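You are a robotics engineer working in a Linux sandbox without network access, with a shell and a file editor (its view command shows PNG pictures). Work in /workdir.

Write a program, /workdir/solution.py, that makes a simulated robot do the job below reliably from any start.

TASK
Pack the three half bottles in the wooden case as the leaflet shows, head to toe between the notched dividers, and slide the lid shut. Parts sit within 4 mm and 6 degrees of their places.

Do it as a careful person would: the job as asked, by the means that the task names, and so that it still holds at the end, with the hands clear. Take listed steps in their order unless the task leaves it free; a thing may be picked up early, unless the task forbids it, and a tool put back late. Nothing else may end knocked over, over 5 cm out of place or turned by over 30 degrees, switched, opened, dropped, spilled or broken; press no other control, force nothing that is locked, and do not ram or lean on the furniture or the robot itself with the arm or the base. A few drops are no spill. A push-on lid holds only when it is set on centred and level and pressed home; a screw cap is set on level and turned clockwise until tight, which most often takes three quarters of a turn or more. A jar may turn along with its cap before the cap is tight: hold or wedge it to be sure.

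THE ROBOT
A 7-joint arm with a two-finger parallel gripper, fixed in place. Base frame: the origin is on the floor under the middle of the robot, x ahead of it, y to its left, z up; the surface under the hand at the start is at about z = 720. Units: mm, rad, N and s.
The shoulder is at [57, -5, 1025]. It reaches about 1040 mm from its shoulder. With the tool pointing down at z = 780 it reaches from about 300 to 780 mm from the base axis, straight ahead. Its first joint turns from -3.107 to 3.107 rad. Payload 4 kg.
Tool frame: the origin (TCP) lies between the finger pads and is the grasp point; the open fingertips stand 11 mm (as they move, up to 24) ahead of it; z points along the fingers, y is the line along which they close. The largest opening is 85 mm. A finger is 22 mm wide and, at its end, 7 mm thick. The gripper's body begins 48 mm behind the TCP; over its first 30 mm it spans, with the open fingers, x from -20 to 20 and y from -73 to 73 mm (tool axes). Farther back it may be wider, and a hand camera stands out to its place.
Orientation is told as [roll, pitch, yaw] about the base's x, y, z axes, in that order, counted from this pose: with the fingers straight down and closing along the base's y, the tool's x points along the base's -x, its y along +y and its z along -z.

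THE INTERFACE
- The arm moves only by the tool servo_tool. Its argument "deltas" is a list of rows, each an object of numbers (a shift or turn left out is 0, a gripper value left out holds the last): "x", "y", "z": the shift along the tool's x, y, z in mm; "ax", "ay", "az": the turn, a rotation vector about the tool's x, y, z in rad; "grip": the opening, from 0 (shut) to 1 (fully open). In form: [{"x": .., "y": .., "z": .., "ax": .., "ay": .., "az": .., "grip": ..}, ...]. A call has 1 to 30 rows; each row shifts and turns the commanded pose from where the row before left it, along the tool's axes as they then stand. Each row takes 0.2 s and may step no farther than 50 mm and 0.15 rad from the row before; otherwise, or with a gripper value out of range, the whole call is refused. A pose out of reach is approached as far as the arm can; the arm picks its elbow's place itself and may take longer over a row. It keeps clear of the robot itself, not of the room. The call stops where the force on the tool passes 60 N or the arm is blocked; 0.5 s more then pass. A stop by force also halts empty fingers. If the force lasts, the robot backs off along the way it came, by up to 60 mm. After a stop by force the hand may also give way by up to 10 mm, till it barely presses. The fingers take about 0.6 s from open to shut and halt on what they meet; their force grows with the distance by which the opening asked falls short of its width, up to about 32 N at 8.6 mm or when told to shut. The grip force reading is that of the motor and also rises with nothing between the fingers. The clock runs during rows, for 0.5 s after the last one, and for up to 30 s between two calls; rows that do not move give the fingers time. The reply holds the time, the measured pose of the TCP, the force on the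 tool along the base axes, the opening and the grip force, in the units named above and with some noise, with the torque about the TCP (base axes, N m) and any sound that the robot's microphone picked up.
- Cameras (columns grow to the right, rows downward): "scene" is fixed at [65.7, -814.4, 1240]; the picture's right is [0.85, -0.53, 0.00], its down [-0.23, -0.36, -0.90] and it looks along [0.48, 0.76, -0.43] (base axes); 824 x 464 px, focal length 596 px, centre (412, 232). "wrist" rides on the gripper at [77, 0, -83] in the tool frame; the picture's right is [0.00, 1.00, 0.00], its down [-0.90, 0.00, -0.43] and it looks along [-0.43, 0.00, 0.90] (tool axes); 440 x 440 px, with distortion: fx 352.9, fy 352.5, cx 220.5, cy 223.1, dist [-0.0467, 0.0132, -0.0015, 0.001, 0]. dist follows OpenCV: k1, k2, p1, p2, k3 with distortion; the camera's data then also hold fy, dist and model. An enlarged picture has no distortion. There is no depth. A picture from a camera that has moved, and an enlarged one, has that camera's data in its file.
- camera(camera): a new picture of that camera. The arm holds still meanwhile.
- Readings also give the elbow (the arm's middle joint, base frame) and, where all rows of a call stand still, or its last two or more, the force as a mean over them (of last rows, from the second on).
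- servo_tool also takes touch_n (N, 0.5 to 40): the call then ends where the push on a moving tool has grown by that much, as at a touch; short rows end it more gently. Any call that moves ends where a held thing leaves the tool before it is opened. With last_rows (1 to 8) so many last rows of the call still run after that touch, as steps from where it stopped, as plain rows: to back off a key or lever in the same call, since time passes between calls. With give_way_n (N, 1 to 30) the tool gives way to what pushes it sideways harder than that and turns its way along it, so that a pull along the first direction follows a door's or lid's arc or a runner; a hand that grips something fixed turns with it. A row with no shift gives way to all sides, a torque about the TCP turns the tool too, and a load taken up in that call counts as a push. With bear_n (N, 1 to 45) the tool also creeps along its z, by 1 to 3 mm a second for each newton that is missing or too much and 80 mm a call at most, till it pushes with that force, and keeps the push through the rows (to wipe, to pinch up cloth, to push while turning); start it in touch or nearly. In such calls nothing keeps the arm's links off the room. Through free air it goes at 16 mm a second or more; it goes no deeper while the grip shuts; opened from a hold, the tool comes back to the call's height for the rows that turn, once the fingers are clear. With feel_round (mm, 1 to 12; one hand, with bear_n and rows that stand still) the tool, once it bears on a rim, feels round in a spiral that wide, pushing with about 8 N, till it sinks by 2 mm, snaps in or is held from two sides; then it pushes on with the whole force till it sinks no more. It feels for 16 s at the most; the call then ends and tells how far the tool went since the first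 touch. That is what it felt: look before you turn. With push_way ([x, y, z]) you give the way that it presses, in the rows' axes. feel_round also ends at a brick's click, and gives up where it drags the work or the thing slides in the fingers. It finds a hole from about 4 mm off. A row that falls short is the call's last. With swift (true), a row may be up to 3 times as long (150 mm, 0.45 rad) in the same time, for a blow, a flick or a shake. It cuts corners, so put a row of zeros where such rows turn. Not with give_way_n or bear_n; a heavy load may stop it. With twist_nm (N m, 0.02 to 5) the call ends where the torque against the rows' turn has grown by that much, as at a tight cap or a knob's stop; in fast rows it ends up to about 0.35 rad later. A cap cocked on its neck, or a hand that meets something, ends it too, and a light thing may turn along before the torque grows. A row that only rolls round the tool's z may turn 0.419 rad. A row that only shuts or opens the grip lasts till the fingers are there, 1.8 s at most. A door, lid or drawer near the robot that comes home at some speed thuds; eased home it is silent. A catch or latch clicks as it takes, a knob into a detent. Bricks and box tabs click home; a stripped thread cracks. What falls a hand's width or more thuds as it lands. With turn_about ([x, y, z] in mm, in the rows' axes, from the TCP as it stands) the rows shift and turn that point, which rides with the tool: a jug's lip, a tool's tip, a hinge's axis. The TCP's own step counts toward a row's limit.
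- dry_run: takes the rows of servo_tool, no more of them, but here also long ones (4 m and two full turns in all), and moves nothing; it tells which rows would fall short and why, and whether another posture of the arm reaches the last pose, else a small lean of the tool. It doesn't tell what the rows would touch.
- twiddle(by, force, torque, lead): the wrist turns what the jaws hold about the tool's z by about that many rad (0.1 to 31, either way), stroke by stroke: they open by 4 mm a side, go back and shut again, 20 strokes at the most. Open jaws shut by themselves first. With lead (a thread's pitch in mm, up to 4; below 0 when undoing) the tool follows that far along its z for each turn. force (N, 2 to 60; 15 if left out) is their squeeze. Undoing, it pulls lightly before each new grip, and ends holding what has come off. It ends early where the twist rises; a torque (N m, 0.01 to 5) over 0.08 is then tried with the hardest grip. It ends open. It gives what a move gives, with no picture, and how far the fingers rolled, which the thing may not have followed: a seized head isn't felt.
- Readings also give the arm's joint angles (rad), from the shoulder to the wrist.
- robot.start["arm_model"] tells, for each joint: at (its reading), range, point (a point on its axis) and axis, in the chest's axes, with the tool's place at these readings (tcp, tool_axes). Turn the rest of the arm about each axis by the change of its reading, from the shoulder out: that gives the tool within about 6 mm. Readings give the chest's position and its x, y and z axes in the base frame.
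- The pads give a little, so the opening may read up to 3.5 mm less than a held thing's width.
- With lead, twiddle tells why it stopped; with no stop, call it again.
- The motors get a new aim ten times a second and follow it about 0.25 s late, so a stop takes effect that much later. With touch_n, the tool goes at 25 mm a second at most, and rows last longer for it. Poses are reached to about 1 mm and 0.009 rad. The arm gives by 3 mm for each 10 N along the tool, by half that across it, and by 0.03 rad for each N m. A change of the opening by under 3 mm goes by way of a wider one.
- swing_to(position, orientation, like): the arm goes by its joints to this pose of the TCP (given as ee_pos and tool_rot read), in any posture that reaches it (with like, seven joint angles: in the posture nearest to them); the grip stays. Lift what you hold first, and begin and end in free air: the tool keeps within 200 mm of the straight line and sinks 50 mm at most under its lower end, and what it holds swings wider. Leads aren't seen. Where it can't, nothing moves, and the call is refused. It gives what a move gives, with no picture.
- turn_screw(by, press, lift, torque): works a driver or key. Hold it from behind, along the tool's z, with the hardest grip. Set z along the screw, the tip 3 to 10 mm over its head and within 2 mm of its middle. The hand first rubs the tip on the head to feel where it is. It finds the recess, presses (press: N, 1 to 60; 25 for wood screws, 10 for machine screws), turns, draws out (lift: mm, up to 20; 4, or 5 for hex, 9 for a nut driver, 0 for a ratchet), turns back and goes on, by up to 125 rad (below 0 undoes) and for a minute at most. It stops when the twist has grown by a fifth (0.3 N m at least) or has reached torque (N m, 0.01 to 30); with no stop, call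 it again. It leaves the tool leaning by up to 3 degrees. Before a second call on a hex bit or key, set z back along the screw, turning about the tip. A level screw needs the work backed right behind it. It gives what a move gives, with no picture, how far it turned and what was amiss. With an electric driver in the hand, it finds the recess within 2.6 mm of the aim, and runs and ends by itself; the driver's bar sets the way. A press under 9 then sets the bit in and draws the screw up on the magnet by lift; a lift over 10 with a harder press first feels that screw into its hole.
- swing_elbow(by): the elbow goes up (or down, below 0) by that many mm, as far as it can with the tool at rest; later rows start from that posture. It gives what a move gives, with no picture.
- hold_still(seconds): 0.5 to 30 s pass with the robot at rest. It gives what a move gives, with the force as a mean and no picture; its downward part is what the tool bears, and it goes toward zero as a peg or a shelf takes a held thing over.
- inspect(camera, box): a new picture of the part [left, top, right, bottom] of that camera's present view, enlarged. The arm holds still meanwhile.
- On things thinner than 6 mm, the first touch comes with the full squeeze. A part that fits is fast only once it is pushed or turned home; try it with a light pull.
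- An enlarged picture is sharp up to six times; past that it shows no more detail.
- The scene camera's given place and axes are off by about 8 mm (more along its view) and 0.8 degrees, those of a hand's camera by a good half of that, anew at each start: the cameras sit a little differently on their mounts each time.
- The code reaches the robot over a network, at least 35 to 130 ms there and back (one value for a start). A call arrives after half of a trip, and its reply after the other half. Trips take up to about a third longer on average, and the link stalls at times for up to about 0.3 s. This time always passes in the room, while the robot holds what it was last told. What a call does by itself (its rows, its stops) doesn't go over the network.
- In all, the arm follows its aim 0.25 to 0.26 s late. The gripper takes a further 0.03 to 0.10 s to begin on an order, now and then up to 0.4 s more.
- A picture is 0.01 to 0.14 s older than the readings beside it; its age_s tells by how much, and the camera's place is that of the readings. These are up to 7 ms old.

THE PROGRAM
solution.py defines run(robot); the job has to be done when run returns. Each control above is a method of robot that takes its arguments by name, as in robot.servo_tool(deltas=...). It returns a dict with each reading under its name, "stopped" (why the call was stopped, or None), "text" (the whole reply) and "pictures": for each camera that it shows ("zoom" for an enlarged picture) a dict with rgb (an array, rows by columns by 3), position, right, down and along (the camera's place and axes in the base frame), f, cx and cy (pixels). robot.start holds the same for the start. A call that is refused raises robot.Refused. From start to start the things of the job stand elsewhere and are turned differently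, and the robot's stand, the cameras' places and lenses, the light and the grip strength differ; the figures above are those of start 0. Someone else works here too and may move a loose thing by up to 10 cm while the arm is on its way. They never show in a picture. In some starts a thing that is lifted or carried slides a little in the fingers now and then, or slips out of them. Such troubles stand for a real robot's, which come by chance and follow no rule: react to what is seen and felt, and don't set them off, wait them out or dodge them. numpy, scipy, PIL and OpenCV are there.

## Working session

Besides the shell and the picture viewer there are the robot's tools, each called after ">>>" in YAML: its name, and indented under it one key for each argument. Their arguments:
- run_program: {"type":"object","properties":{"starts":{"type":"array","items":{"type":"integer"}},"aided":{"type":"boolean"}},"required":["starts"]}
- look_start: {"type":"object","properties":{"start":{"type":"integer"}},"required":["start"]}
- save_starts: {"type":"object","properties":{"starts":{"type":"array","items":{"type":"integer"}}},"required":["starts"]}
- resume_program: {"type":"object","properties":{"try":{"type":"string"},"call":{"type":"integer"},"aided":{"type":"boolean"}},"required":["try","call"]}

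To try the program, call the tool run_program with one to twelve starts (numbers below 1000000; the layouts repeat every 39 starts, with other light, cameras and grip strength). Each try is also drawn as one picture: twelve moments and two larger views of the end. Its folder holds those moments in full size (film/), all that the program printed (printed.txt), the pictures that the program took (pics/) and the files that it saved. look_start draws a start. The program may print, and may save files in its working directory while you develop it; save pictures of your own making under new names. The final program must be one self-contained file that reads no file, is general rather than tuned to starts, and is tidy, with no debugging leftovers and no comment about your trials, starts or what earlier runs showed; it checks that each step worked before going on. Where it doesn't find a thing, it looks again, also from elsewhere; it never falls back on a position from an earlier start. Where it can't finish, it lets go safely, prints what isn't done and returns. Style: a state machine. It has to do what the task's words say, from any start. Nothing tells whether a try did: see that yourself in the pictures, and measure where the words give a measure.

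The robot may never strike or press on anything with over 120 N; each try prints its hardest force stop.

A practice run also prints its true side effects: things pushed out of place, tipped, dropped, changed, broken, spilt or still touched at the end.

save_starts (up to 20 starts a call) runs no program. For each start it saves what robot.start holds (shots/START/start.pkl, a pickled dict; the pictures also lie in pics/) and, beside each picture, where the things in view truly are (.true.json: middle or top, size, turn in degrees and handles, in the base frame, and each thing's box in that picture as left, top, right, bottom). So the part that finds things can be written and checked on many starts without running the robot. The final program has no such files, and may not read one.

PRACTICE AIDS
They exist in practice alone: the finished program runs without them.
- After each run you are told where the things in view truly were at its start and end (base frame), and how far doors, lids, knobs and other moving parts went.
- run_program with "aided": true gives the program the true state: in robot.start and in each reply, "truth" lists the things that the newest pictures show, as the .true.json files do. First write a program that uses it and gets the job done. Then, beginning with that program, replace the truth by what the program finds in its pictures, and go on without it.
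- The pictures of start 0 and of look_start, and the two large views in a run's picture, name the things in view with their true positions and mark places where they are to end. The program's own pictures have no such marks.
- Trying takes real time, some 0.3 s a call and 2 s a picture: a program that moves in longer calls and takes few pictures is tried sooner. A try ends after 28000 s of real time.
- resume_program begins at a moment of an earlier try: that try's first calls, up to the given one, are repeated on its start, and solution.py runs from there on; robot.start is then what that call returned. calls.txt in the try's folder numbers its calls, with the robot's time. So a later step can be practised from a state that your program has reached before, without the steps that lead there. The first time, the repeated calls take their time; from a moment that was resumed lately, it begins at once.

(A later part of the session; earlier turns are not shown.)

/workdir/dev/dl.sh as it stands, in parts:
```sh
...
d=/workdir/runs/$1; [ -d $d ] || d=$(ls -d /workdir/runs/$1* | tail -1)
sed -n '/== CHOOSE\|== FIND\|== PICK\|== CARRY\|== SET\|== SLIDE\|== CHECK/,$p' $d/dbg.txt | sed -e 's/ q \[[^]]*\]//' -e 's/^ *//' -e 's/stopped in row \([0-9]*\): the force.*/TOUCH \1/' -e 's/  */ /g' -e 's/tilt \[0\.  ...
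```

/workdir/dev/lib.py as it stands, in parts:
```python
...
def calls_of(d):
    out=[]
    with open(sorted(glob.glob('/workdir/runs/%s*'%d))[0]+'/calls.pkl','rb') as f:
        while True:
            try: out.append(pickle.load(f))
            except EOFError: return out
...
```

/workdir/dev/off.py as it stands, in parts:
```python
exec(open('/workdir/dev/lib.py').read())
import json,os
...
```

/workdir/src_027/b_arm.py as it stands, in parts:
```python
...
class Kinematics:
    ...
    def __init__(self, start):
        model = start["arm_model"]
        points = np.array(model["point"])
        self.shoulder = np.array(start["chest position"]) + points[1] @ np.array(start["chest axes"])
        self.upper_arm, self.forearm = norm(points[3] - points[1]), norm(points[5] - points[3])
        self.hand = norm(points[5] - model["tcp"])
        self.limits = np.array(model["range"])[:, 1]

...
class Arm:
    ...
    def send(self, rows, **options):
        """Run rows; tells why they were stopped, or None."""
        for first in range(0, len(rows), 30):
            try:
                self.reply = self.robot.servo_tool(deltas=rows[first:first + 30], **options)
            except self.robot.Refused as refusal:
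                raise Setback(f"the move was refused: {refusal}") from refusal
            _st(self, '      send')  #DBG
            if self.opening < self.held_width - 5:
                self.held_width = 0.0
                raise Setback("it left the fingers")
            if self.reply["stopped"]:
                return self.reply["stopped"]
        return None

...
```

>>> run_program:
  starts: [224,203,222,227,197,205,231,195,221,119]
  aided: true

```text
start 224: the program ran to its end; ended at 2214 s after 1023 calls; force stops 0; side effects: none; picture: runs/028_start224/film.png
truly, at the start (base frame, mm): wooden case middle [555.0, 13.0, 769.0], turned -178.0 degrees; wide notched divider middle [410.0, 300.0, 745.0], turned -90.0 degrees; wide notched divider middle [450.0, 300.0, 745.0], turned -90.0 degrees; narrow notched divider middle [410.0, -300.0, 745.0], turned -90.0 degrees; narrow notched divider middle [450.0, -300.0, 745.0], turned -90.0 degrees; red wine half bottle middle [684.0, 300.0, 763.0], turned 180.0 degrees; white wine half bottle middle [610.0, 300.0, 763.0], turned 0.0 degrees; rose wine half bottle middle [536.0, 300.0, 763.0], turned 180.0 degrees; sliding lid middle [617.0, -314.0, 757.0], turned -90.0 degrees
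truly, at the end (base frame, mm): wooden case middle [556.0, 12.0, 769.0], turned -178.0 degrees; wide notched divider middle [636.0, 14.0, 783.0], turned 92.0 degrees; narrow notched divider middle [475.0, 9.0, 783.0], turned 92.0 degrees; red wine half bottle middle [554.0, 85.0, 763.0], turned 92.0 degrees; white wine half bottle middle [554.0, 11.0, 763.0], turned -88.0 degrees; sliding lid middle [631.0, -327.0, 757.0], turned -88.0 degrees
enter_lid, lid: the arm fell short: out of reach
enter_lid, lid: the arm fell short: out of reach
enter_lid, lid: (test cycle)
enter_lid, lid: the arm fell short: out of reach
enter_lid, lid: (test cycle)
enter_lid, lid: the arm fell short: out of reach
enter_lid, lid: the arm fell short: out of reach
enter_lid, lid: the arm fell short: out of reach
enter_lid, lid: the arm fell short: out of reach
enter_lid, lid: the arm fell short: out of reach
enter_lid, lid: the arm fell short: out of reach
enter_lid, lid: the arm fell short: out of reach
enter_lid, lid: the arm fell short: out of reach
Not packed: lid.

start 203: the program ran to its end; ended at 1178 s after 589 calls; force stops 0; side effects: none; picture: runs/028_start203/film.png
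truly, at the start (base frame, mm): wooden case middle [687.0, -6.0, 769.0], turned -93.0 degrees; wide notched divider middle [510.0, 300.0, 745.0], turned -90.0 degrees; wide notched divider middle [550.0, 300.0, 745.0], turned -90.0 degrees; narrow notched divider middle [510.0, -300.0, 745.0], turned -90.0 degrees; narrow notched divider middle [550.0, -300.0, 745.0], turned -90.0 degrees; red wine half bottle middle [784.0, 300.0, 763.0], turned 180.0 degrees; white wine half bottle middle [710.0, 300.0, 763.0], turned 0.0 degrees; rose wine half bottle middle [636.0, 300.0, 763.0], turned 180.0 degrees; sliding lid middle [717.0, -314.0, 757.0], turned -90.0 degrees
truly, at the end (base frame, mm): wooden case middle [689.0, -5.0, 769.0], turned -93.0 degrees; sliding lid middle [689.0, -11.0, 814.0], turned -93.0 degrees; leaflet middle [955.0, 99.0, 853.0], turned -93.0 degrees
slot_divider, upper pale divider: it does not go down the slots
enter_lid, lid: (test cycle)
enter_lid, lid: (test cycle)
The case is packed and shut.

start 222: the program ran to its end; ended at 1287 s after 650 calls; force stops 0; side effects: none; picture: runs/028_start222/film.png
truly, at the start (base frame, mm): wooden case middle [585.0, 152.0, 769.0], turned -81.0 degrees; wide notched divider middle [410.0, 450.0, 745.0], turned -90.0 degrees; wide notched divider middle [450.0, 450.0, 745.0], turned -90.0 degrees; narrow notched divider middle [410.0, -150.0, 745.0], turned -90.0 degrees; narrow notched divider middle [450.0, -147.0, 745.0], turned -90.0 degrees; red wine half bottle middle [684.0, 450.0, 763.0], turned 180.0 degrees; white wine half bottle middle [610.0, 450.0, 763.0], turned 0.0 degrees; rose wine half bottle middle [536.0, 450.0, 763.0], turned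 180.0 degrees; sliding lid middle [617.0, -164.0, 757.0], turned -90.0 degrees
truly, at the end (base frame, mm): wooden case middle [585.0, 153.0, 769.0], turned -82.0 degrees; sliding lid middle [587.0, 148.0, 814.0], turned -82.0 degrees
carry, lower pale divider: it left the fingers
enter_lid, lid: (test cycle)
enter_lid, lid: (test cycle)
The case is packed and shut.

start 227: the program ran to its end; ended at 1316 s after 651 calls; force stops 0; side effects: none; picture: runs/028_start227/film.png
truly, at the start (base frame, mm): wooden case middle [663.0, 10.0, 769.0], turned -93.0 degrees; wide notched divider middle [510.0, 300.0, 745.0], turned -90.0 degrees; wide notched divider middle [550.0, 300.0, 745.0], turned -90.0 degrees; narrow notched divider middle [510.0, -300.0, 745.0], turned -90.0 degrees; narrow notched divider middle [550.0, -300.0, 745.0], turned -90.0 degrees; red wine half bottle middle [784.0, 300.0, 763.0], turned 180.0 degrees; white wine half bottle middle [710.0, 300.0, 763.0], turned 0.0 degrees; rose wine half bottle middle [636.0, 300.0, 763.0], turned 180.0 degrees; sliding lid middle [717.0, -314.0, 757.0], turned -90.0 degrees
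truly, at the end (base frame, mm): wooden case middle [663.0, 11.0, 769.0], turned -93.0 degrees; sliding lid middle [664.0, 5.0, 814.0], turned -93.0 degrees; leaflet middle [953.0, 90.0, 853.0], turned -90.0 degrees
slot_divider, upper dark divider: it does not go down the slots
enter_lid, lid: (test cycle)
enter_lid, lid: (test cycle)
carry, lid: it left the fingers
The case is packed and shut.

start 197: the program ran to its end; ended at 1051 s after 534 calls; force stops 0; side effects: none; picture: runs/028_start197/film.png
truly, at the start (base frame, mm): wooden case middle [685.0, 51.0, 769.0], turned -95.0 degrees; wide notched divider middle [510.0, 350.0, 745.0], turned -90.0 degrees; wide notched divider middle [550.0, 350.0, 745.0], turned -90.0 degrees; narrow notched divider middle [510.0, -250.0, 745.0], turned -90.0 degrees; narrow notched divider middle [550.0, -250.0, 745.0], turned -90.0 degrees; red wine half bottle middle [784.0, 350.0, 763.0], turned 180.0 degrees; white wine half bottle middle [710.0, 350.0, 763.0], turned 0.0 degrees; rose wine half bottle middle [636.0, 350.0, 763.0], turned 180.0 degrees; sliding lid middle [717.0, -264.0, 757.0], turned -90.0 degrees
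truly, at the end (base frame, mm): wooden case middle [685.0, 51.0, 769.0], turned -95.0 degrees; sliding lid middle [685.0, 46.0, 814.0], turned -95.0 degrees; leaflet middle [983.0, 147.0, 853.0], turned -92.0 degrees
enter_lid, lid: (test cycle)
enter_lid, lid: (test cycle)
The case is packed and shut.

start 205: the program ran to its end; ended at 1188 s after 591 calls; force stops 0; side effects: none; picture: runs/028_start205/film.png
truly, at the start (base frame, mm): wooden case middle [622.0, 152.0, 769.0], turned -96.0 degrees; wide notched divider middle [460.0, 450.0, 745.0], turned -90.0 degrees; wide notched divider middle [500.0, 450.0, 745.0], turned -90.0 degrees; narrow notched divider middle [460.0, -150.0, 745.0], turned -90.0 degrees; narrow notched divider middle [500.0, -150.0, 745.0], turned -90.0 degrees; red wine half bottle middle [734.0, 450.0, 763.0], turned 180.0 degrees; white wine half bottle middle [660.0, 450.0, 763.0], turned 0.0 degrees; rose wine half bottle middle [586.0, 450.0, 763.0], turned 180.0 degrees; sliding lid middle [667.0, -164.0, 757.0], turned -90.0 degrees
truly, at the end (base frame, mm): wooden case middle [622.0, 152.0, 769.0], turned -96.0 degrees; sliding lid middle [621.0, 146.0, 814.0], turned -96.0 degrees; leaflet middle [916.0, 201.0, 853.0], turned -87.0 degrees
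carry, upper dark divider: it left the fingers
enter_lid, lid: (test cycle)
enter_lid, lid: (test cycle)
The case is packed and shut.

start 231: the program ran to its end; ended at 1111 s after 542 calls; force stops 0; side effects: none; picture: runs/028_start231/film.png
truly, at the start (base frame, mm): wooden case middle [565.0, 154.0, 769.0], turned -90.0 degrees; wide notched divider middle [410.0, 450.0, 745.0], turned -90.0 degrees; wide notched divider middle [450.0, 450.0, 745.0], turned -90.0 degrees; narrow notched divider middle [410.0, -147.0, 745.0], turned -89.0 degrees; narrow notched divider middle [450.0, -150.0, 745.0], turned -90.0 degrees; red wine half bottle middle [684.0, 450.0, 763.0], turned 180.0 degrees; white wine half bottle middle [610.0, 450.0, 763.0], turned 0.0 degrees; rose wine half bottle middle [536.0, 450.0, 763.0], turned 180.0 degrees; sliding lid middle [617.0, -164.0, 757.0], turned -90.0 degrees
truly, at the end (base frame, mm): wooden case middle [565.0, 157.0, 769.0], turned -90.0 degrees; sliding lid middle [564.0, 151.0, 814.0], turned -90.0 degrees; leaflet middle [846.0, 218.0, 853.0], turned -93.0 degrees
enter_lid, lid: (test cycle)
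enter_lid, lid: (test cycle)
The case is packed and shut.

start 195: the program ran to its end; ended at 1268 s after 644 calls; force stops 0; side effects: none; picture: runs/028_start195/film.png
truly, at the start (base frame, mm): wooden case middle [565.0, 5.0, 769.0], turned 178.0 degrees; wide notched divider middle [410.0, 300.0, 745.0], turned -90.0 degrees; wide notched divider middle [450.0, 300.0, 745.0], turned -90.0 degrees; narrow notched divider middle [410.0, -300.0, 745.0], turned -90.0 degrees; narrow notched divider middle [450.0, -300.0, 745.0], turned -90.0 degrees; red wine half bottle middle [684.0, 300.0, 763.0], turned 180.0 degrees; white wine half bottle middle [610.0, 300.0, 763.0], turned 0.0 degrees; rose wine half bottle middle [536.0, 300.0, 763.0], turned 180.0 degrees; sliding lid middle [617.0, -314.0, 757.0], turned -90.0 degrees
truly, at the end (base frame, mm): wooden case middle [565.0, 3.0, 769.0], turned 178.0 degrees; sliding lid middle [559.0, 3.0, 814.0], turned 178.0 degrees
slot_divider, upper dark divider: it does not go down the slots
enter_lid, lid: (test cycle)
enter_lid, lid: (test cycle)
The case is packed and shut.

start 221: the program ran to its end; ended at 1189 s after 584 calls; force stops 0; side effects: none; picture: runs/028_start221/film.png
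truly, at the start (base frame, mm): wooden case middle [544.0, 108.0, 769.0], turned 87.0 degrees; wide notched divider middle [410.0, 400.0, 745.0], turned -90.0 degrees; wide notched divider middle [450.0, 400.0, 745.0], turned -90.0 degrees; narrow notched divider middle [410.0, -200.0, 745.0], turned -90.0 degrees; narrow notched divider middle [450.0, -200.0, 745.0], turned -90.0 degrees; red wine half bottle middle [684.0, 400.0, 763.0], turned 180.0 degrees; white wine half bottle middle [610.0, 400.0, 763.0], turned 0.0 degrees; rose wine half bottle middle [536.0, 400.0, 763.0], turned 180.0 degrees; sliding lid middle [617.0, -214.0, 757.0], turned -90.0 degrees
truly, at the end (base frame, mm): wooden case middle [544.0, 107.0, 769.0], turned 87.0 degrees; sliding lid middle [544.0, 113.0, 814.0], turned 87.0 degrees
slot_divider, upper pale divider: it does not go down the slots
enter_lid, lid: (test cycle)
enter_lid, lid: (test cycle)
The case is packed and shut.

start 119: the program ran to its end; ended at 1786 s after 894 calls; force stops 0; side effects: none; picture: runs/028_start119/film.png
truly, at the start (base frame, mm): wooden case middle [685.0, 51.0, 769.0], turned -95.0 degrees; wide notched divider middle [510.0, 350.0, 745.0], turned -90.0 degrees; wide notched divider middle [550.0, 350.0, 745.0], turned -90.0 degrees; narrow notched divider middle [510.0, -250.0, 745.0], turned -90.0 degrees; narrow notched divider middle [550.0, -250.0, 745.0], turned -90.0 degrees; red wine half bottle middle [784.0, 350.0, 763.0], turned 180.0 degrees; white wine half bottle middle [710.0, 350.0, 763.0], turned 0.0 degrees; rose wine half bottle middle [636.0, 350.0, 763.0], turned 180.0 degrees; sliding lid middle [717.0, -264.0, 757.0],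 turned -90.0 degrees
truly, at the end (base frame, mm): wooden case middle [686.0, 52.0, 769.0], turned -96.0 degrees; sliding lid middle [684.0, 46.0, 814.0], turned -96.0 degrees; leaflet middle [983.0, 147.0, 853.0], turned -92.0 degrees
slot_divider, lower dark divider: it does not go down the slots
slot_divider, upper pale divider: it does not go down the slots
enter_lid, lid: the case's sides are not to be felt
enter_lid, lid: the case's sides are not to be felt
enter_lid, lid: (test cycle)
enter_lid, lid: (test cycle)
enter_lid, lid: the case's sides are not to be felt
The case is packed and shut.
```

```bash
cd /workdir; for s in 224 203 222 227 197 205 231 195 221 119; do echo "== $s"; grep -E "lid hold|tried|window|slid from|lid print 0\.[6-9]|== ENTER|^!!" runs/028_start$s/dbg.txt | sed -n '/== ENTER/,$p' | python3 -c "
import sys,re
out=[];last=None
for l in sys.stdin:
    l=l.strip()
    if l.startswith('=='): out.append('\n ');last=None;continue
    if l.startswith('lid hold'):
        v=[float(x) for x in re.findall(r'-?\d+\.\d*',l)]
        if last is None or max(abs(a-b)/s for a,b,s in zip(v,last,(1,.5,.5,5,3,3,1)))>1: out.append('H(y%.1f z%.1f r%.0f p%.0f w%.0f c%.2f)'%tuple(v[1:])); last=v
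    elif l.startswith('tried'):
        w=l.split(); out.append('T(%s,%s f%s d%s)'%(w[1],w[2],w[4],w[6]))
    elif l.startswith('window'):
        w=l.split(); out.append('[%s,%s:%.0f]'%(w[4],w[6],float(w[8])))
    elif l.startswith('slid'):
        w=l.split(); out.append('S%.0f%s'%(float(w[4]),'!' if w[5]=='True' else ''))
    elif l.startswith('lid print'): out.append('gap'+l.split()[-1])
    elif 'test' not in l: out.append(l[:22])
print(' '.join(out)[2:])
"; done
```

```text
== 224
 H(y0.1 z-0.0 r0 p-7 w-2 c0.91) !! the arm fell short: 
  H(y-0.1 z0.1 r2 p-11 w-4 c0.90) !! the arm fell short: 
  H(y0.2 z-0.1 r-0 p-5 w-3 c0.91) T(0,1.2 f0.8 d16.4) [-1.0,3.8:8] [-0.9,2.4:13] [-0.6,-1.1:1] [1.2,-2.0:1] [0.3,1.5:6] [3.8,0.8:1] [-0.6,1.5:12] [-0.7,2.0:12] H(y0.1 z-0.1 r-6 p-13 w-4 c0.91) 
  H(y-0.1 z0.3 r0 p-8 w-2 c0.90) !! the arm fell short: 
  H(y-0.0 z-0.1 r0 p-3 w-3 c0.89) H(y-0.1 z0.1 r1 p-6 w-3 c0.89) T(0,1.2 f1.2 d16.5) 
  H(y0.2 z-0.1 r-1 p-14 w0 c0.91) !! the arm fell short: 
  H(y-0.1 z0.1 r1 p-12 w-5 c0.90) !! the arm fell short: 
  H(y0.3 z-0.3 r0 p-4 w-4 c0.91) !! the arm fell short: 
  H(y-0.1 z0.1 r0 p-11 w-4 c0.90) !! the arm fell short: 
  H(y-0.1 z0.1 r-0 p-16 w-2 c0.90) !! the arm fell short: 
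  H(y0.2 z-0.2 r-1 p-4 w-2 c0.90) !! the arm fell short: 
  H(y0.2 z-0.1 r-0 p-7 w-4 c0.91) !! the arm fell short: 
  H(y0.3 z-0.1 r0 p-8 w-4 c0.91) !! the arm fell short:
== 203
 H(y-0.0 z-0.2 r1 p-15 w-5 c1.00) H(y0.1 z-0.2 r-0 p-23 w-7 c1.00) T(0,1.2 f1.6 d16.2) [0.4,6.2:1] [0.5,3.8:11] [0.4,0.1:0] [0.4,-1.2:0] [1.1,0.6:0] [2.7,1.4:1] [-0.5,2.4:1] [-1.9,1.2:1] H(y0.0 z-0.3 r1 p-36 w-10 c0.99) 
  H(y0.0 z-0.2 r-1 p-14 w-1 c0.99) T(0,1.2 f-0.2 d16.4) 
  H(y0.2 z-3.8 r-5 p-24 w0 c0.97) H(y0.2 z-3.7 r-5 p-28 w-1 c0.97) T(0,1.2 f1.4 d17.6) S65 S161 S196! S240! S262 gap0
== 222
 H(y-0.0 z0.0 r2 p-9 w-0 c1.00) H(y-0.0 z0.0 r1 p-12 w0 c1.00) T(0,1.2 f-0.2 d16.9) [0.3,4.6:13] [-0.1,2.6:13] [0.2,0.2:-0] [-0.4,-0.6:-0] [1.2,2.2:-0] [3.1,1.7:-0] [-1.3,1.4:-0] [-1.9,1.1:0] H(y-0.1 z-0.1 r2 p-24 w1 c1.00) 
  H(y0.0 z-0.1 r-1 p-12 w1 c1.00) T(0,1.2 f0.1 d16.4) 
  H(y0.1 z-0.1 r-3 p-11 w0 c1.00) H(y0.1 z-0.1 r-1 p-15 w-1 c1.00) T(0,1.2 f-0.4 d16.2) S61 S154 S251 S262 gap0
== 227
 H(y0.2 z-0.2 r-2 p-10 w-4 c1.00) T(0,1.2 f0.1 d-0.3) H(y0.2 z-0.2 r-1 p-15 w-6 c1.00) T(0,2.7 f0.1 d16.1) [0.8,5.5:12] [0.1,3.7:13] [0.0,-0.5:-0] [0.0,-0.8:-0] [0.7,2.7:-0] [1.8,1.5:-0] [-1.6,1.0:-0] [-2.4,1.8:-0] H(y0.1 z-0.2 r-2 p-24 w-9 c1.00) 
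  H(y0.2 z-0.1 r-3 p-16 w-0 c1.00) H(y0.2 z-0.2 r-3 p-19 w-2 c1.00) T(0,1.2 f0.5 d16.4) !! it left the fingers 
  H(y0.1 z-0.2 r-0 p-12 w-4 c1.00) H(y-0.0 z-0.1 r2 p-18 w-5 c1.00) T(0,1.2 f0.6 d16.4) S64 S157 S252 S262 gap0
== 197
 H(y0.1 z-0.3 r-3 p-11 w-2 c0.99) H(y0.3 z-0.2 r-5 p-17 w-4 c0.99) T(0,1.2 f0.2 d16.1) [0.1,4.7:12] [0.0,3.7:12] [0.0,0.1:-0] [0.1,-1.1:-0] [1.3,1.8:-0] [2.2,1.5:-0] [-1.3,1.4:-0] [-2.2,2.1:0] H(y0.0 z-0.4 r-4 p-32 w-6 c0.99) 
  H(y0.1 z-0.2 r-1 p-13 w-3 c0.99) H(y0.1 z-0.3 r-2 p-18 w-6 c0.99) T(0,1.2 f0.7 d16.6) 
  H(y0.2 z-0.3 r-3 p-8 w-1 c1.00) H(y0.2 z-0.3 r-2 p-16 w-5 c0.99) T(0,1.2 f1.1 d16.7) S64 S158 S251 S261! gap0
== 205
 H(y0.0 z-0.0 r-0 p-0 w1 c1.00) T(0,1.2 f1.2 d0.1) H(y0.0 z0.1 r1 p-4 w0 c1.00) T(0,2.7 f1.2 d16.0) [0.6,4.8:13] [0.4,3.4:13] [0.8,-0.9:-0] [0.2,-2.7:0] [2.3,2.0:-0] [1.7,0.6:0] [-1.7,0.1:0] [-1.9,0.1:-0] H(y0.0 z0.1 r-6 p-12 w1 c0.99) 
  H(y-0.0 z0.1 r0 p-8 w0 c1.00) H(y0.0 z0.1 r-0 p-11 w-1 c0.99) T(0,1.2 f0.4 d16.7) 
  H(y-0.0 z0.1 r0 p-7 w1 c1.00) T(0,1.2 f0.4 d16.1) S61 S154 S198! S214! S252 S255! gap0
== 231
 H(y0.0 z-0.1 r-3 p0 w0 c1.00) T(0,1.2 f0.6 d15.9) [-0.4,3.5:13] [-0.7,3.3:12] [-0.6,-0.4:0] [-1.0,-1.5:0] [0.3,1.5:0] [2.7,1.0:0] [-1.4,0.9:0] [-2.6,1.5:0] H(y-0.0 z-0.1 r2 p-16 w-1 c1.00) 
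  H(y0.1 z-0.1 r-3 p-0 w1 c1.00) T(0,1.2 f0.3 d17.2) 
  H(y0.1 z-0.1 r-2 p0 w1 c1.00) T(0,1.2 f-0.9 d16.8) S64 S157 S193! S252 S262! gap0
== 195
 H(y0.4 z-0.9 r-9 p-13 w0 c0.97) T(0,1.2 f1.8 d-1.2) H(y-0.1 z-0.6 r-7 p-17 w-0 c0.98) T(0,2.7 f1.8 d5.9) [-1.2,5.1:6] [0.1,2.7:4] [0.2,-1.1:-1] [0.3,-2.3:-0] [1.5,0.9:0] [3.1,1.0:1] [-1.8,1.4:13] [-2.2,1.1:13] H(y0.1 z-0.5 r-13 p-20 w-1 c0.98) 
  H(y0.3 z-0.7 r-7 p-14 w-0 c0.97) T(0,1.2 f0.6 d-0.1) H(y-0.2 z-0.5 r-6 p-16 w-0 c0.98) T(0,2.7 f0.6 d0.1) T(0,-0.3 f0.6 d0.2) T(0,4.2 f0.6 d6.7) 
  H(y0.1 z-0.4 r-7 p-19 w0 c0.98) T(0,1.2 f0.5 d-0.0) T(0,2.7 f0.5 d8.2) S62 S152 S175! S216! S252 S262! gap0
== 221
 H(y0.0 z0.0 r2 p-9 w-2 c0.98) H(y0.0 z0.0 r1 p-13 w-1 c0.98) T(0,1.2 f0.7 d15.5) [0.1,4.2:12] [0.1,4.6:12] [-0.4,-0.9:1] [0.1,-2.5:0] [1.3,2.5:1] [1.6,0.7:1] [-0.9,2.1:1] [-2.3,1.9:1] H(y0.0 z-0.1 r3 p-28 w1 c0.99) 
  H(y0.0 z-0.1 r-0 p-3 w1 c0.98) T(0,1.2 f0.9 d15.2) 
  H(y0.0 z-0.0 r1 p-6 w2 c0.98) T(0,1.2 f0.8 d17.0) S64 S153! S168! S215! S252 S262 gap0
== 119
 H(y-0.0 z-0.5 r1 p-16 w-5 c0.99) H(y0.5 z-4.6 r-8 p-11 w-4 c0.97) !! the case's sides ar 
  H(y0.3 z-0.0 r-9 p-14 w5 c0.99) !! the case's sides ar 
  H(y0.2 z-0.1 r-7 p-14 w2 c0.99) T(0,1.2 f0.0 d16.8) [0.0,5.2:12] [-0.4,3.7:1] [-0.2,-1.1:1] [-0.4,-1.3:0] [0.5,2.0:1] [2.3,1.5:1] [-1.8,2.0:1] [-2.4,2.5:2] H(y-0.1 z-11.7 r-12 p-37 w1 c0.93) 
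  H(y0.4 z0.4 r-11 p-19 w2 c0.99) T(0,1.2 f0.5 d15.8) 
  H(y0.3 z-0.1 r-9 p-13 w5 c0.99) !! the case's sides ar 
  H(y0.2 z0.1 r-6 p-7 w4 c1.00) T(0,1.2 f0.6 d16.9) S63 S153! S174! S252 S262 gap0
```

```bash
cd /workdir; sed -n '/== ENTER/,$p' runs/028_start224/dbg.txt | head -9 | cut -c1-200; python3 - <<'E'
exec(open('/workdir/dev/lib.py').read())
C=calls_of('028_start224'); k=0
for n,tag,kw,rec,i in C:
    if 'ENTER' in tag and n=='servo_tool' and k<4:
        k+=1; print(i,rec['text'].split('chest axes')[1][60:400].replace('\n',' | '))
E
grep -h "entry off" runs/028_*/dbg.txt | awk '{printf "%s/%s/%s ",$3,$5,$7}'; echo; for s in 203 227 195 221 119; do for n in $(grep -n "does not go down" runs/028_start$s/dbg.txt | cut -d: -f1); do echo "== $s"; sed -n "$((n-40)),$((n))p" runs/028_start$s/dbg.txt | sed -n '/levelled/,$p' | grep -v picture | sed -e 's/ t [0-9.]* / /' -e 's/ q \[[^]]*\]//' -e 's/: the force.*//' | cut -c1-150; done; done | head -120
```

```text
== ENTER_LID lid call 372 t 792.5 real 678 cpu 48
      send 373 t 799.1 [ 329.6 -166.9  925.5] [-0.012, -0.801, 2.843] F [-0.2, 0.1, -1.5] T [0.16, -0.1, 0.0] w 16.0 24.7 q [-0.7  0.8 -0.4  1.5  0.2  1.7 -0.1] 
      send 374 t 805.4 [148.3  15.7 923.5] [0.003, -0.803, -1.543] F [0.3, 0.1, -1.2] T [0.05, 0.2, 0.02] w 16.0 25.2 q [ 0.8  0.4 -0.6  2.4  0.4  1.3 -0.1] 
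      picture, call 375
    lid hold [ 0.07  0.09 -0.03] [ 0.  -7.2 -2.1] corr 0.910
      send 376 t 807.5 [148.9  15.8 886. ] [0.012, -0.803, -1.543] F [0.0, -0.1, -1.5] T [0.02, 0.19, 0.0] w 16.0 24.9 q [ 0.8  0.5 -0.5  2.5  0.4  1.1 -0.2] 
!! the arm fell short: out of reach
== RECOVER lid call 376 t 807.5 real 692 cpu 48
      picture, call 377
373 
374 
376 
419 
0.5/-1.0/0 0.0/0.2/0 0.0/0.1/0 -0.5/0.6/1 -0.3/0.1/3 0.1/0.1/0 0.5/-0.7/0 -0.6/0.7/0 0.8/-0.5/0 0.6/0.3/3 0.0/0.2/0 -0.1/-0.1/0 0.1/-0.8/0 -0.2/0.7/0 0.2/0.5/0 0.4/0.7/0 -0.8/0.7/0 -0.8/0.7/0 -0.5/0.3/0 -0.3/-0.4/3 -0.4/1.0/1 0.3/0.2/0 -0.3/0.3/0 -0.3/1.2/0 0.1/0.6/0 0.3/0.4/0 -0.6/0.7/0 0.6/0.4/0 0.1/0.8/0 -0.5/0.7/0 0.8/0.1/0 -0.0/0.5/0 0.3/0.4/0 0.3/-0.4/0 0.1/-0.2/0 0.2/0.7/0 -0.7/0.2/0 0.5/0.3/0 0.3/0.2/0 -0.1/0.0/0 0.7/-0.6/3 0.4/-0.0/0 0.4/0.1/0 0.2/0.2/0 0.1/0.8/0 0.3/0.3/0 -0.2/0.0/0 
== 203
    levelled [-0.  -0.4  0.8] [-0.2 -0.2 -0. ]
      send 310 [719.3 -88.5 871.9] [0.004, 0.253, 3.089] F [-0.2, -0.4, -0.2] T [0.01, 0.01, 0.03] w 7.8 20.5 
    fit upper pale divider [683.7 -86.4 842.3] yaw -3.09 tilt [ 0.  -0.2] share 0.97/36 wk 0.00 d [-0.1 -0.  -0. ] [0. 0. 0.]
    fit case [687.7  -5.  719.8] yaw -93.05 tilt [0. 0.] share 0.99/92 wk 0.97 d [-0.1 -0.1  0. ] [ 0.  0. -0.]
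      settle 0 [-0.   1.7 -2.6] [4. 1. 0.]
      send 312 [719.1 -86.  868.9] [0.005, 0.253, 3.089] F [-0.4, 0.2, 0.1] T [-0.01, 0.0, -0.01] w 7.8 20.6 
      settle 1 [ 0.2 -0.8  0.4] [5. 1. 1.]
      send 313 [719.  -87.3 869.3] [0.004, 0.253, 3.089] F [-0.6, 0.3, -0.1] T [0.01, 0.02, 0.06] w 7.8 21.2 
      settle 2 [0.3 0.5 0. ] [4. 1. 0.]
      send 314 [718.7 -87.4 861.7] [0.004, 0.253, 3.089] F [0.6, 0.0, -0.2] T [0.01, -0.01, -0.02] w 7.8 20.7 stopped in row 11
      send 315 [718.6 -87.4 861.9] [0.004, 0.253, 3.089] F [0.5, -0.2, -0.3] T [-0.03, -0.01, 0.0] w 7.8 20.5 
      send 316 [718.3 -86.9 859.6] [0.004, 0.253, 3.089] F [-0.7, -0.1, -0.4] T [-0.02, 0.0, -0.02] w 7.8 21.1 stopped in row 4
      send 317 [718.2 -87.2 856.7] [0.004, 0.253, 3.089] F [-0.3, -0.1, -0.9] T [0.02, 0.03, -0.03] w 7.8 21.1 stopped in row 4
      send 318 [720.3 -87.3 854. ] [0.003, 0.258, 3.089] F [-0.6, -0.2, 0.5] T [0.0, -0.15, 0.0] w 7.8 20.4 
      send 319 [719.4 -87.3 847.7] [0.003, 0.258, 3.089] F [0.2, -0.2, 1.3] T [0.01, -0.01, -0.02] w 7.8 20.9 stopped in row 6
    entry off -0.3 pushed -0.4 rubs 3
!! it does not go down the slots
== 227
    levelled [-0.4 -0.4  0.7] [-0.   0.1  0.1]
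      send 331 [702.9  89.1 870.6] [0.002, 0.25, 3.098] F [0.1, 0.1, 0.9] T [0.01, -0.03, 0.0] w 7.8 19.9 
    fit upper dark divider [666.7  90.9 841.3] yaw -2.48 tilt [-0.3 -0. ] share 1.00/41 wk 0.99 d [0.1 0.  0. ] [0. 0. 0.]
    fit case [662.4  11.2 719.4] yaw -92.60 tilt [0. 0.] share 0.99/89 wk 0.97 d [ 0. -0.  0.] [0. 0. 0.]
      settle 0 [-0.5  0.1 -2.3] [ 2. -3. -1.]
      send 333 [703.   88.9 868.6] [0.0, 0.248, 3.098] F [1.2, 0.4, 0.3] T [0.01, -0.01, -0.03] w 7.8 19.7 
      settle 1 [-0.5  0.2 -0.4] [-0. -5. -2.]
      send 334 [702.4  89.1 861.3] [0.002, 0.256, 3.096] F [0.3, -0.3, -0.9] T [-0.03, 0.0, -0.02] w 7.8 19.9 stopped in row 11
      send 335 [702.4  89.1 861.3] [0.0, 0.256, 3.096] F [-0.4, -0.7, -0.7] T [0.0, 0.02, -0.04] w 7.8 19.7 
      send 336 [702.1  89.7 857.9] [0.0, 0.263, 3.096] F [0.0, 0.0, -0.5] T [-0.01, 0.01, 0.05] w 7.8 19.7 stopped in row 5
      send 337 [701.2  89.4 854.2] [0.0, 0.265, 3.096] F [-0.3, 0.2, -0.4] T [-0.03, 0.02, 0.0] w 7.8 20.2 stopped in row 3
      send 338 [702.5  88.9 853.7] [0.0, 0.269, 3.098] F [-0.1, 0.7, 1.0] T [0.03, -0.11, 0.01] w 7.8 20.0 
      send 339 [702.6  88.7 851.9] [0.0, 0.273, 3.096] F [0.0, -1.2, 0.7] T [-0.01, -0.02, -0.01] w 7.8 19.9 stopped in row 3
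    entry off 0.7 pushed -0.6 rubs 3
!! it does not go down the slots
== 195
    levelled [ 0.   0.2 -1.6] [-0.1 -0.1 -0.1]
      send 299 [645.9  35.5 869. ] [0.0, 0.243, -1.616] F [-0.2, 0.0, -0.7] T [-0.02, -0.04, -0.01] w 7.7 19.5 
    fit upper dark divider [644.3  -0.1 841.7] yaw -92.61 tilt [ 0.2 -0. ] share 0.88/41 wk 0.00 d [-0.1 -0.2  0. ] [-0.  0.  0.]
    fit case [565.2   3.  720. ] yaw 177.55 tilt [0. 0.] share 0.99/92 wk 0.97 d [-0.  0.  0.] [0. 0. 0.]
      settle 0 [ 0.5  0.  -2. ] [ 2. -0.  3.]
      send 301 [646.5  36.  867. ] [0.0, 0.243, -1.616] F [0.2, -0.7, -0.9] T [-0.01, -0.03, 0.0] w 7.7 19.8 
      settle 1 [-0.1 -0.5  0. ] [ 2. -0.  3.]
      send 302 [646.7  36.2 856.6] [0.0, 0.253, -1.616] F [-0.4, -0.9, 1.1] T [0.13, 0.0, -0.02] w 7.7 19.6 
      send 303 [646.6  36.3 856.7] [0.0, 0.253, -1.616] F [-0.5, 1.0, 1.2] T [0.1, -0.01, -0.01] w 7.7 20.2 
      send 304 [646.7  35.7 851.8] [0.002, 0.253, -1.614] F [0.1, -1.0, 1.5] T [0.15, 0.02, 0.01] w 7.7 19.3 
      send 305 [646.2  35.6 851.8] [0.004, 0.253, -1.614] F [-1.0, -1.0, 0.3] T [0.0, 0.02, 0.03] w 7.7 19.7 stopped in row 3
      send 306 [646.3  35.4 851.7] [0.004, 0.253, -1.614] F [0.1, 0.2, 0.2] T [0.02, 0.05, -0.03] w 7.7 19.1 stopped in row 3
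      send 307 [646.3  35.3 851.6] [0.004, 0.255, -1.614] F [-1.3, 0.4, 0.1] T [0.04, 0.01, 0.0] w 7.7 19.8 stopped in row 4
    entry off 0.6 pushed 0.3 rubs 3
!! it does not go down the slots
== 221
    levelled [0.3 0.3 0. ] [ 0.2 -0.2 -0.1]
      send 321 [585.1 184.5 870.5] [0.003, 0.25, 3.087] F [-0.7, -0.7, -0.5] T [-0.01, 0.01, 0.0] w 7.8 33.6 
    fit upper pale divider [547.6 186.9 842.4] yaw -3.11 tilt [-0.2 -0.1] share 1.00/41 wk 0.99 d [-0.6 -0.  -0. ] [0. 0. 0.]
    fit case [543.9 107.7 720. ] yaw 86.87 tilt [0. 0.] share 0.99/91 wk 0.97 d [0.1 0.2 0. ] [0. 0. 0.]
      settle 0 [ 0.9  0.7 -2.3] [ 3. -2.  1.]
      send 323 [586.3 186.1 868.4] [0.003, 0.25, 3.087] F [1.1, -0.3, -0.1] T [0.01, 0.0, 0.02] w 7.8 34.2 
      settle 1 [-0.3 -0.9 -0.2] [ 3. -2.  1.]
      send 324 [586.  185.1 868.8] [0.003, 0.25, 3.087] F [1.0, 0.1, 0.3] T [-0.01, -0.03, 0.03] w 7.8 34.2 
      settle 2 [-0.   0.1 -0.6] [ 3. -2.  1.]
      send 325 [586.9 184.9 863.5] [0.004, 0.248, 3.088] F [0.3, -0.1, -0.6] T [0.03, -0.01, -0.02] w 7.8 34.3 stopped in row 8
      send 326 [586.8 185.1 863.6] [0.003, 0.25, 3.088] F [-1.0, 0.7, 0.3] T [-0.01, -0.07, -0.03] w 7.8 34.1 
    entry off 0.1 pushed 0.8 rubs 0
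!! it does not go down the slots
== 119
    levelled [-0.7  0.5  0.2] [-0.  -0.3 -0.2]
      send 34 [716.  127.3 871.7] [0.0, 0.258, 3.042] F [0.7, 0.0, -0.3] T [0.02, 0.02, 0.04] w 8.1 21.1 
    fit lower dark divider [692.8 129.4 841.5] yaw -5.69 tilt [ 0.3 -0.1] share 1.00/43 wk 0.99 d [ 0.2  0.1 -0. ] [0. 0. 0.]
    fit case [684.7  50.8 719.9] yaw -95.47 tilt [0. 0.] share 0.99/70 wk 0.97 d [-0.2  0.3 -0. ] [0. 0. 0.]
      settle 0 [-0.1  1.  -2.2] [0. 5. 4.]
      send 36 [716.3 129.2 869.5] [0.002, 0.258, 3.042] F [-0.5, -0.6, 0.3] T [-0.05, -0.01, -0.01] w 8.1 20.5 
      settle 1 [-0.4 -0.9  0. ] [2. 5. 5.]
      send 37 [716.6 127.5 870.7] [0.0, 0.259, 3.041] F [0.4, 0.5, 0.1] T [0.03, -0.01, -0.01] w 8.1 21.3 
      settle 2 [-0.8  0.7 -1.2] [1. 6. 5.]
      send 38 [716.6 127.6 869.5] [0.0, 0.258, 3.042] F [0.0, 0.0, -1.1] T [0.02, 0.01, -0.02] w 8.1 21.2 
      settle 3 [-0.7  0.7  0. ] [0. 5. 4.]
      send 39 [715.6 127.9 858.7] [0.002, 0.263, 3.041] F [-1.9, 0.2, 2.2] T [-0.02, -0.18, 0.02] w 8.1 21.2 
      send 40 [715.6 128.  858.6] [0.0, 0.261, 3.041] F [-1.7, 0.1, 1.7] T [-0.04, -0.16, -0.01] w 8.1 20.5 
    entry off 0.5 pushed -1.0 rubs 0
!! it does not go down the slots
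== 119
    levelled [-0.3 -0.3  3.1] [ 0.  -0.1  0. ]
      send 461 [713.7 -32.3 872.6] [0.0, 0.251, 3.046] F [-0.5, 0.2, -0.1] T [-0.01, -0.02, 0.0] w 8.2 20.9 
    fit upper pale divider [678.6 -29.1 840.7] yaw -5.41 tilt [ 0.2 -0.1] share 1.00/36 wk 0.00 d [ 0.9 -0.1 -0. ] [0. 0. 0.]
    fit case [684.9  51.6 719.9] yaw -95.51 tilt [0. 0.] share 1.00/93 wk 1.00 d [-0.3 -0.1  0. ] [0. 0. 0.]
      settle 0 [-0.5  1.  -1.7] [ 0.  3. -1.]
      send 463 [712.7 -31.6 869.8] [0.0, 0.251, 3.046] F [-0.6, 0.0, -0.7] T [-0.02, -0.03, -0.02] w 8.2 20.6 
      settle 1 [0.5 0.3 1.1] [ 0.  3. -1.]
      send 464 [713.  -31.4 871.5] [0.0, 0.251, 3.046] F [0.5, 0.0, -0.4] T [0.02, -0.04, 0.02] w 8.2 20.9 
      settle 2 [ 0.2  0.1 -0.6] [ 0.  3. -1.]
      send 465 [713.1 -31.2 862.7] [0.0, 0.251, 3.048] F [0.1, 0.3, 0.2] T [-0.02, 0.01, -0.02] w 8.2 21.0 stopped in row 12
      send 466 [713.1 -31.3 863.1] [0.0, 0.251, 3.048] F [0.5, 0.4, 0.6] T [0.02, 0.01, 0.03] w 8.2 21.2 
      send 467 [711.9 -31.4 857.5] [0.0, 0.255, 3.046] F [0.0, 0.7, -0.4] T [-0.02, -0.02, -0.02] w 8.2 20.5 stopped in row 5
      send 468 [714.6 -31.4 856.2] [0.0, 0.26, 3.047] F [-0.2, 0.2, -0.2] T [0.01, -0.15, 0.01] w 8.2 21.2 
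      send 469 [713.6 -31.1 849.6] [0.0, 0.26, 3.045] F [-0.7, 0.4, 1.2] T [0.03, -0.05, -0.01] w 8.2 20.9 stopped in row 6
      send 470 [713.5 -31.1 849.5] [0.0, 0.26, 3.045] F [-1.0, 0.5, 0.4] T [0.0, -0.06, -0.02] w 8.2 20.7 stopped in row 3
    entry off -0.3 pushed 0.1 rubs 3
!! it does not go down the slots
```

```bash
cd /workdir; for n in $(grep -n "not to be felt" runs/028_start119/dbg.txt | cut -d: -f1); do sed -n "$((n-11)),$((n))p" runs/028_start119/dbg.txt | grep -v picture | sed -e 's/ q \[[^]]*\]//' -e 's/: the force.*//' | cut -c1-160; done; grep -E "way ENTER" -B3 runs/028_start119/dbg.txt | grep -E "fit|way" | cut -c1-170
```

```text
    lid hold [-0.01 -0.01 -0.53] [  1.  -16.1  -4.8] corr 0.990
      send 564 t 1181.8 [ 640.5 -351.4  878.2] [-0.01, 0.25, 3.049] F [-0.3, -0.8, -1.6] T [-0.21, 0.02, 0.0] w 15.9 20.4 
      send 565 t 1184.1 [ 641.4 -351.1  845.6] [-0.012, 0.25, 3.049] F [-0.5, -0.2, -1.6] T [-0.2, 0.01, 0.01] w 16.3 20.7 
    lid hold [ 0.05  0.5  -4.62] [ -8.2 -11.4  -4.5] corr 0.970
      settle 0 [ 0.8 10.7  4.9] [-1. -8. -3.]
      send 567 t 1186.2 [ 641.5 -339.8  850.8] [-0.014, 0.257, 3.047] F [0.0, -0.4, -2.2] T [-0.2, 0.0, 0.01] w 16.3 20.4 
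      settle 1 [ 0.  -0.6 -0.8] [-2. -1. -1.]
      send 568 t 1188.7 [ 641.6 -332.3  851.4] [-0.012, 0.255, 3.051] F [-0.7, -0.5, -2.0] T [-0.25, 0.06, 0.11] w 16.3 20.9 
      send 569 t 1190.1 [ 641.1 -339.7  850.8] [-0.015, 0.256, 3.047] F [0.5, 0.1, -1.9] T [-0.2, 0.02, 0.05] w 16.3 20.8 
!! the case's sides are not to be felt
    lid hold [-0.14  0.29 -0.04] [ -9.4 -13.5   4.9] corr 0.993
      send 617 t 1281.0 [ 646.  -352.1  873.3] [-0.016, 0.016, 3.046] F [-0.8, -0.1, -1.4] T [-0.18, 0.04, 0.01] w 15.9 20.9 
      send 618 t 1283.2 [ 645.8 -351.5  842.5] [-0.016, 0.014, 3.046] F [-0.4, -0.6, -2.0] T [-0.19, 0.01, -0.02] w 15.9 20.5 
    lid hold [-0.1   0.21  0.04] [ -6.8 -14.2   3.7] corr 0.994
      settle 0 [ 2.4 10.6  0.1] [-1.  5. -5.]
      send 620 t 1285.0 [ 648.1 -340.2  843.5] [-0.016, 0.016, 3.048] F [-0.2, 1.6, -1.8] T [-0.18, 0.0, -0.03] w 15.9 20.7 
      settle 1 [ 0.5 -0.8 -0.9] [-1.  7. -7.]
      send 621 t 1287.5 [ 648.8 -332.3  843.1] [-0.015, 0.019, 3.042] F [0.5, -0.5, -1.3] T [-0.04, -0.03, -0.02] w 15.9 20.8 
      send 622 t 1289.1 [ 647.6 -340.5  843.4] [-0.012, 0.016, 3.044] F [-0.2, -0.3, -2.0] T [-0.2, 0.02, 0.01] w 15.9 20.7 
!! the case's sides are not to be felt
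    lid hold [-0.15  0.3  -0.12] [ -9.1 -13.1   4.7] corr 0.993
      send 818 t 1640.0 [ 646.8 -351.4  874.8] [-0.014, 0.016, 3.046] F [0.1, -0.4, -2.3] T [-0.21, 0.01, 0.04] w 16.3 20.6 
      send 819 t 1642.2 [ 645.9 -351.9  844.2] [-0.014, 0.014, 3.046] F [-0.6, 0.6, -0.7] T [-0.19, 0.02, -0.01] w 16.3 21.0 
    lid hold [-0.12  0.18 -0.23] [ -5.2 -10.9   2.8] corr 0.992
      settle 0 [ 1.3 11.  -0.5] [-2.  9. -3.]
      send 821 t 1644.0 [ 647.9 -340.   844.8] [-0.012, 0.007, 3.047] F [-0.6, 0.3, -0.6] T [-0.18, 0.07, -0.01] w 16.3 21.0 
      settle 1 [-0.2 -0.9 -0.6] [-1.  2. -4.]
      send 822 t 1646.5 [ 648.  -332.3  843.5] [-0.012, 0.007, 3.046] F [0.9, -0.5, -2.2] T [-0.18, 0.02, 0.0] w 16.3 21.2 
      send 823 t 1648.1 [ 647.6 -340.6  844.4] [-0.012, 0.007, 3.046] F [-0.8, 0.3, -2.1] T [-0.18, 0.04, 0.01] w 16.3 20.7 
!! the case's sides are not to be felt
    fit lid [ 716.8 -263.1  746. ] yaw -89.99 tilt [0. 0.] share 1.00/244 wk 0.98 d [-0.3  0.4  0. ] [0. 0. 0.]
    way ENTER_LID cost 0.55 [122.5  -6.   33.6] z [ 0.25  0.   -0.97] [ 0.25 -0.02 -0.97] to [684.7  46.1 803.3] yaw -95.55 tilt [-0.  0.]
    fit lid [688.5  20.8 816.8] yaw -95.53 tilt [-0.1 -0. ] share 0.65/971 wk 0.22 d [-0.   7.3 -1.8] [-14.3  -0.1  -0. ]
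    way ENTER_LID cost 0.00 [122.5   0.   31.7] z [-0.  0. -1.] [-0.  0. -1.] to [684.7  46.3 803.3] yaw -95.52 tilt [-0.  0.]
    fit lid [688.5  20.2 817. ] yaw -95.77 tilt [-0.  0.] share 0.60/971 wk 0.22 d [-0.   7.3 -1.7] [-14.3  -0.1   0. ]
    way ENTER_LID cost 0.00 [122.5   0.   31.7] z [ 0.  0. -1.] [-0.  0. -1.] to [684.7  46.1 803.3] yaw -95.50 tilt [ 0. -0.]
    fit lid [686.4  20.  818.6] yaw -96.01 tilt [-0.   3.7] share 0.30/972 wk 0.20 d [0.  4.5 0.8] [-10.7  -0.1   0.1]
    way ENTER_LID cost 0.00 [122.5   0.   31.7] z [ 0.  0. -1.] [-0.  0. -1.] to [684.7  46.2 803.3] yaw -95.50 tilt [0. 0.]
    fit lid [687.   18.2 818.5] yaw -96.06 tilt [-0.2  3.3] share 0.30/970 wk 0.15 d [0.1 4.6 0.8] [-11.2  -0.    0. ]
    way ENTER_LID cost 0.00 [122.5   0.   31.7] z [ 0.  0. -1.] [-0.  0. -1.] to [684.8  46.2 803.3] yaw -95.50 tilt [0. 0.]
    fit lid [685.8  17.6 819.3] yaw -96.21 tilt [-0.3  4.6] share 0.24/972 wk 0.13 d [0.  3.4 2. ] [-9.9  0.1  0. ]
    way ENTER_LID cost 0.00 [122.5   0.   31.7] z [ 0.  0. -1.] [-0.  0. -1.] to [684.8  46.2 803.3] yaw -95.51 tilt [ 0. -0.]
```

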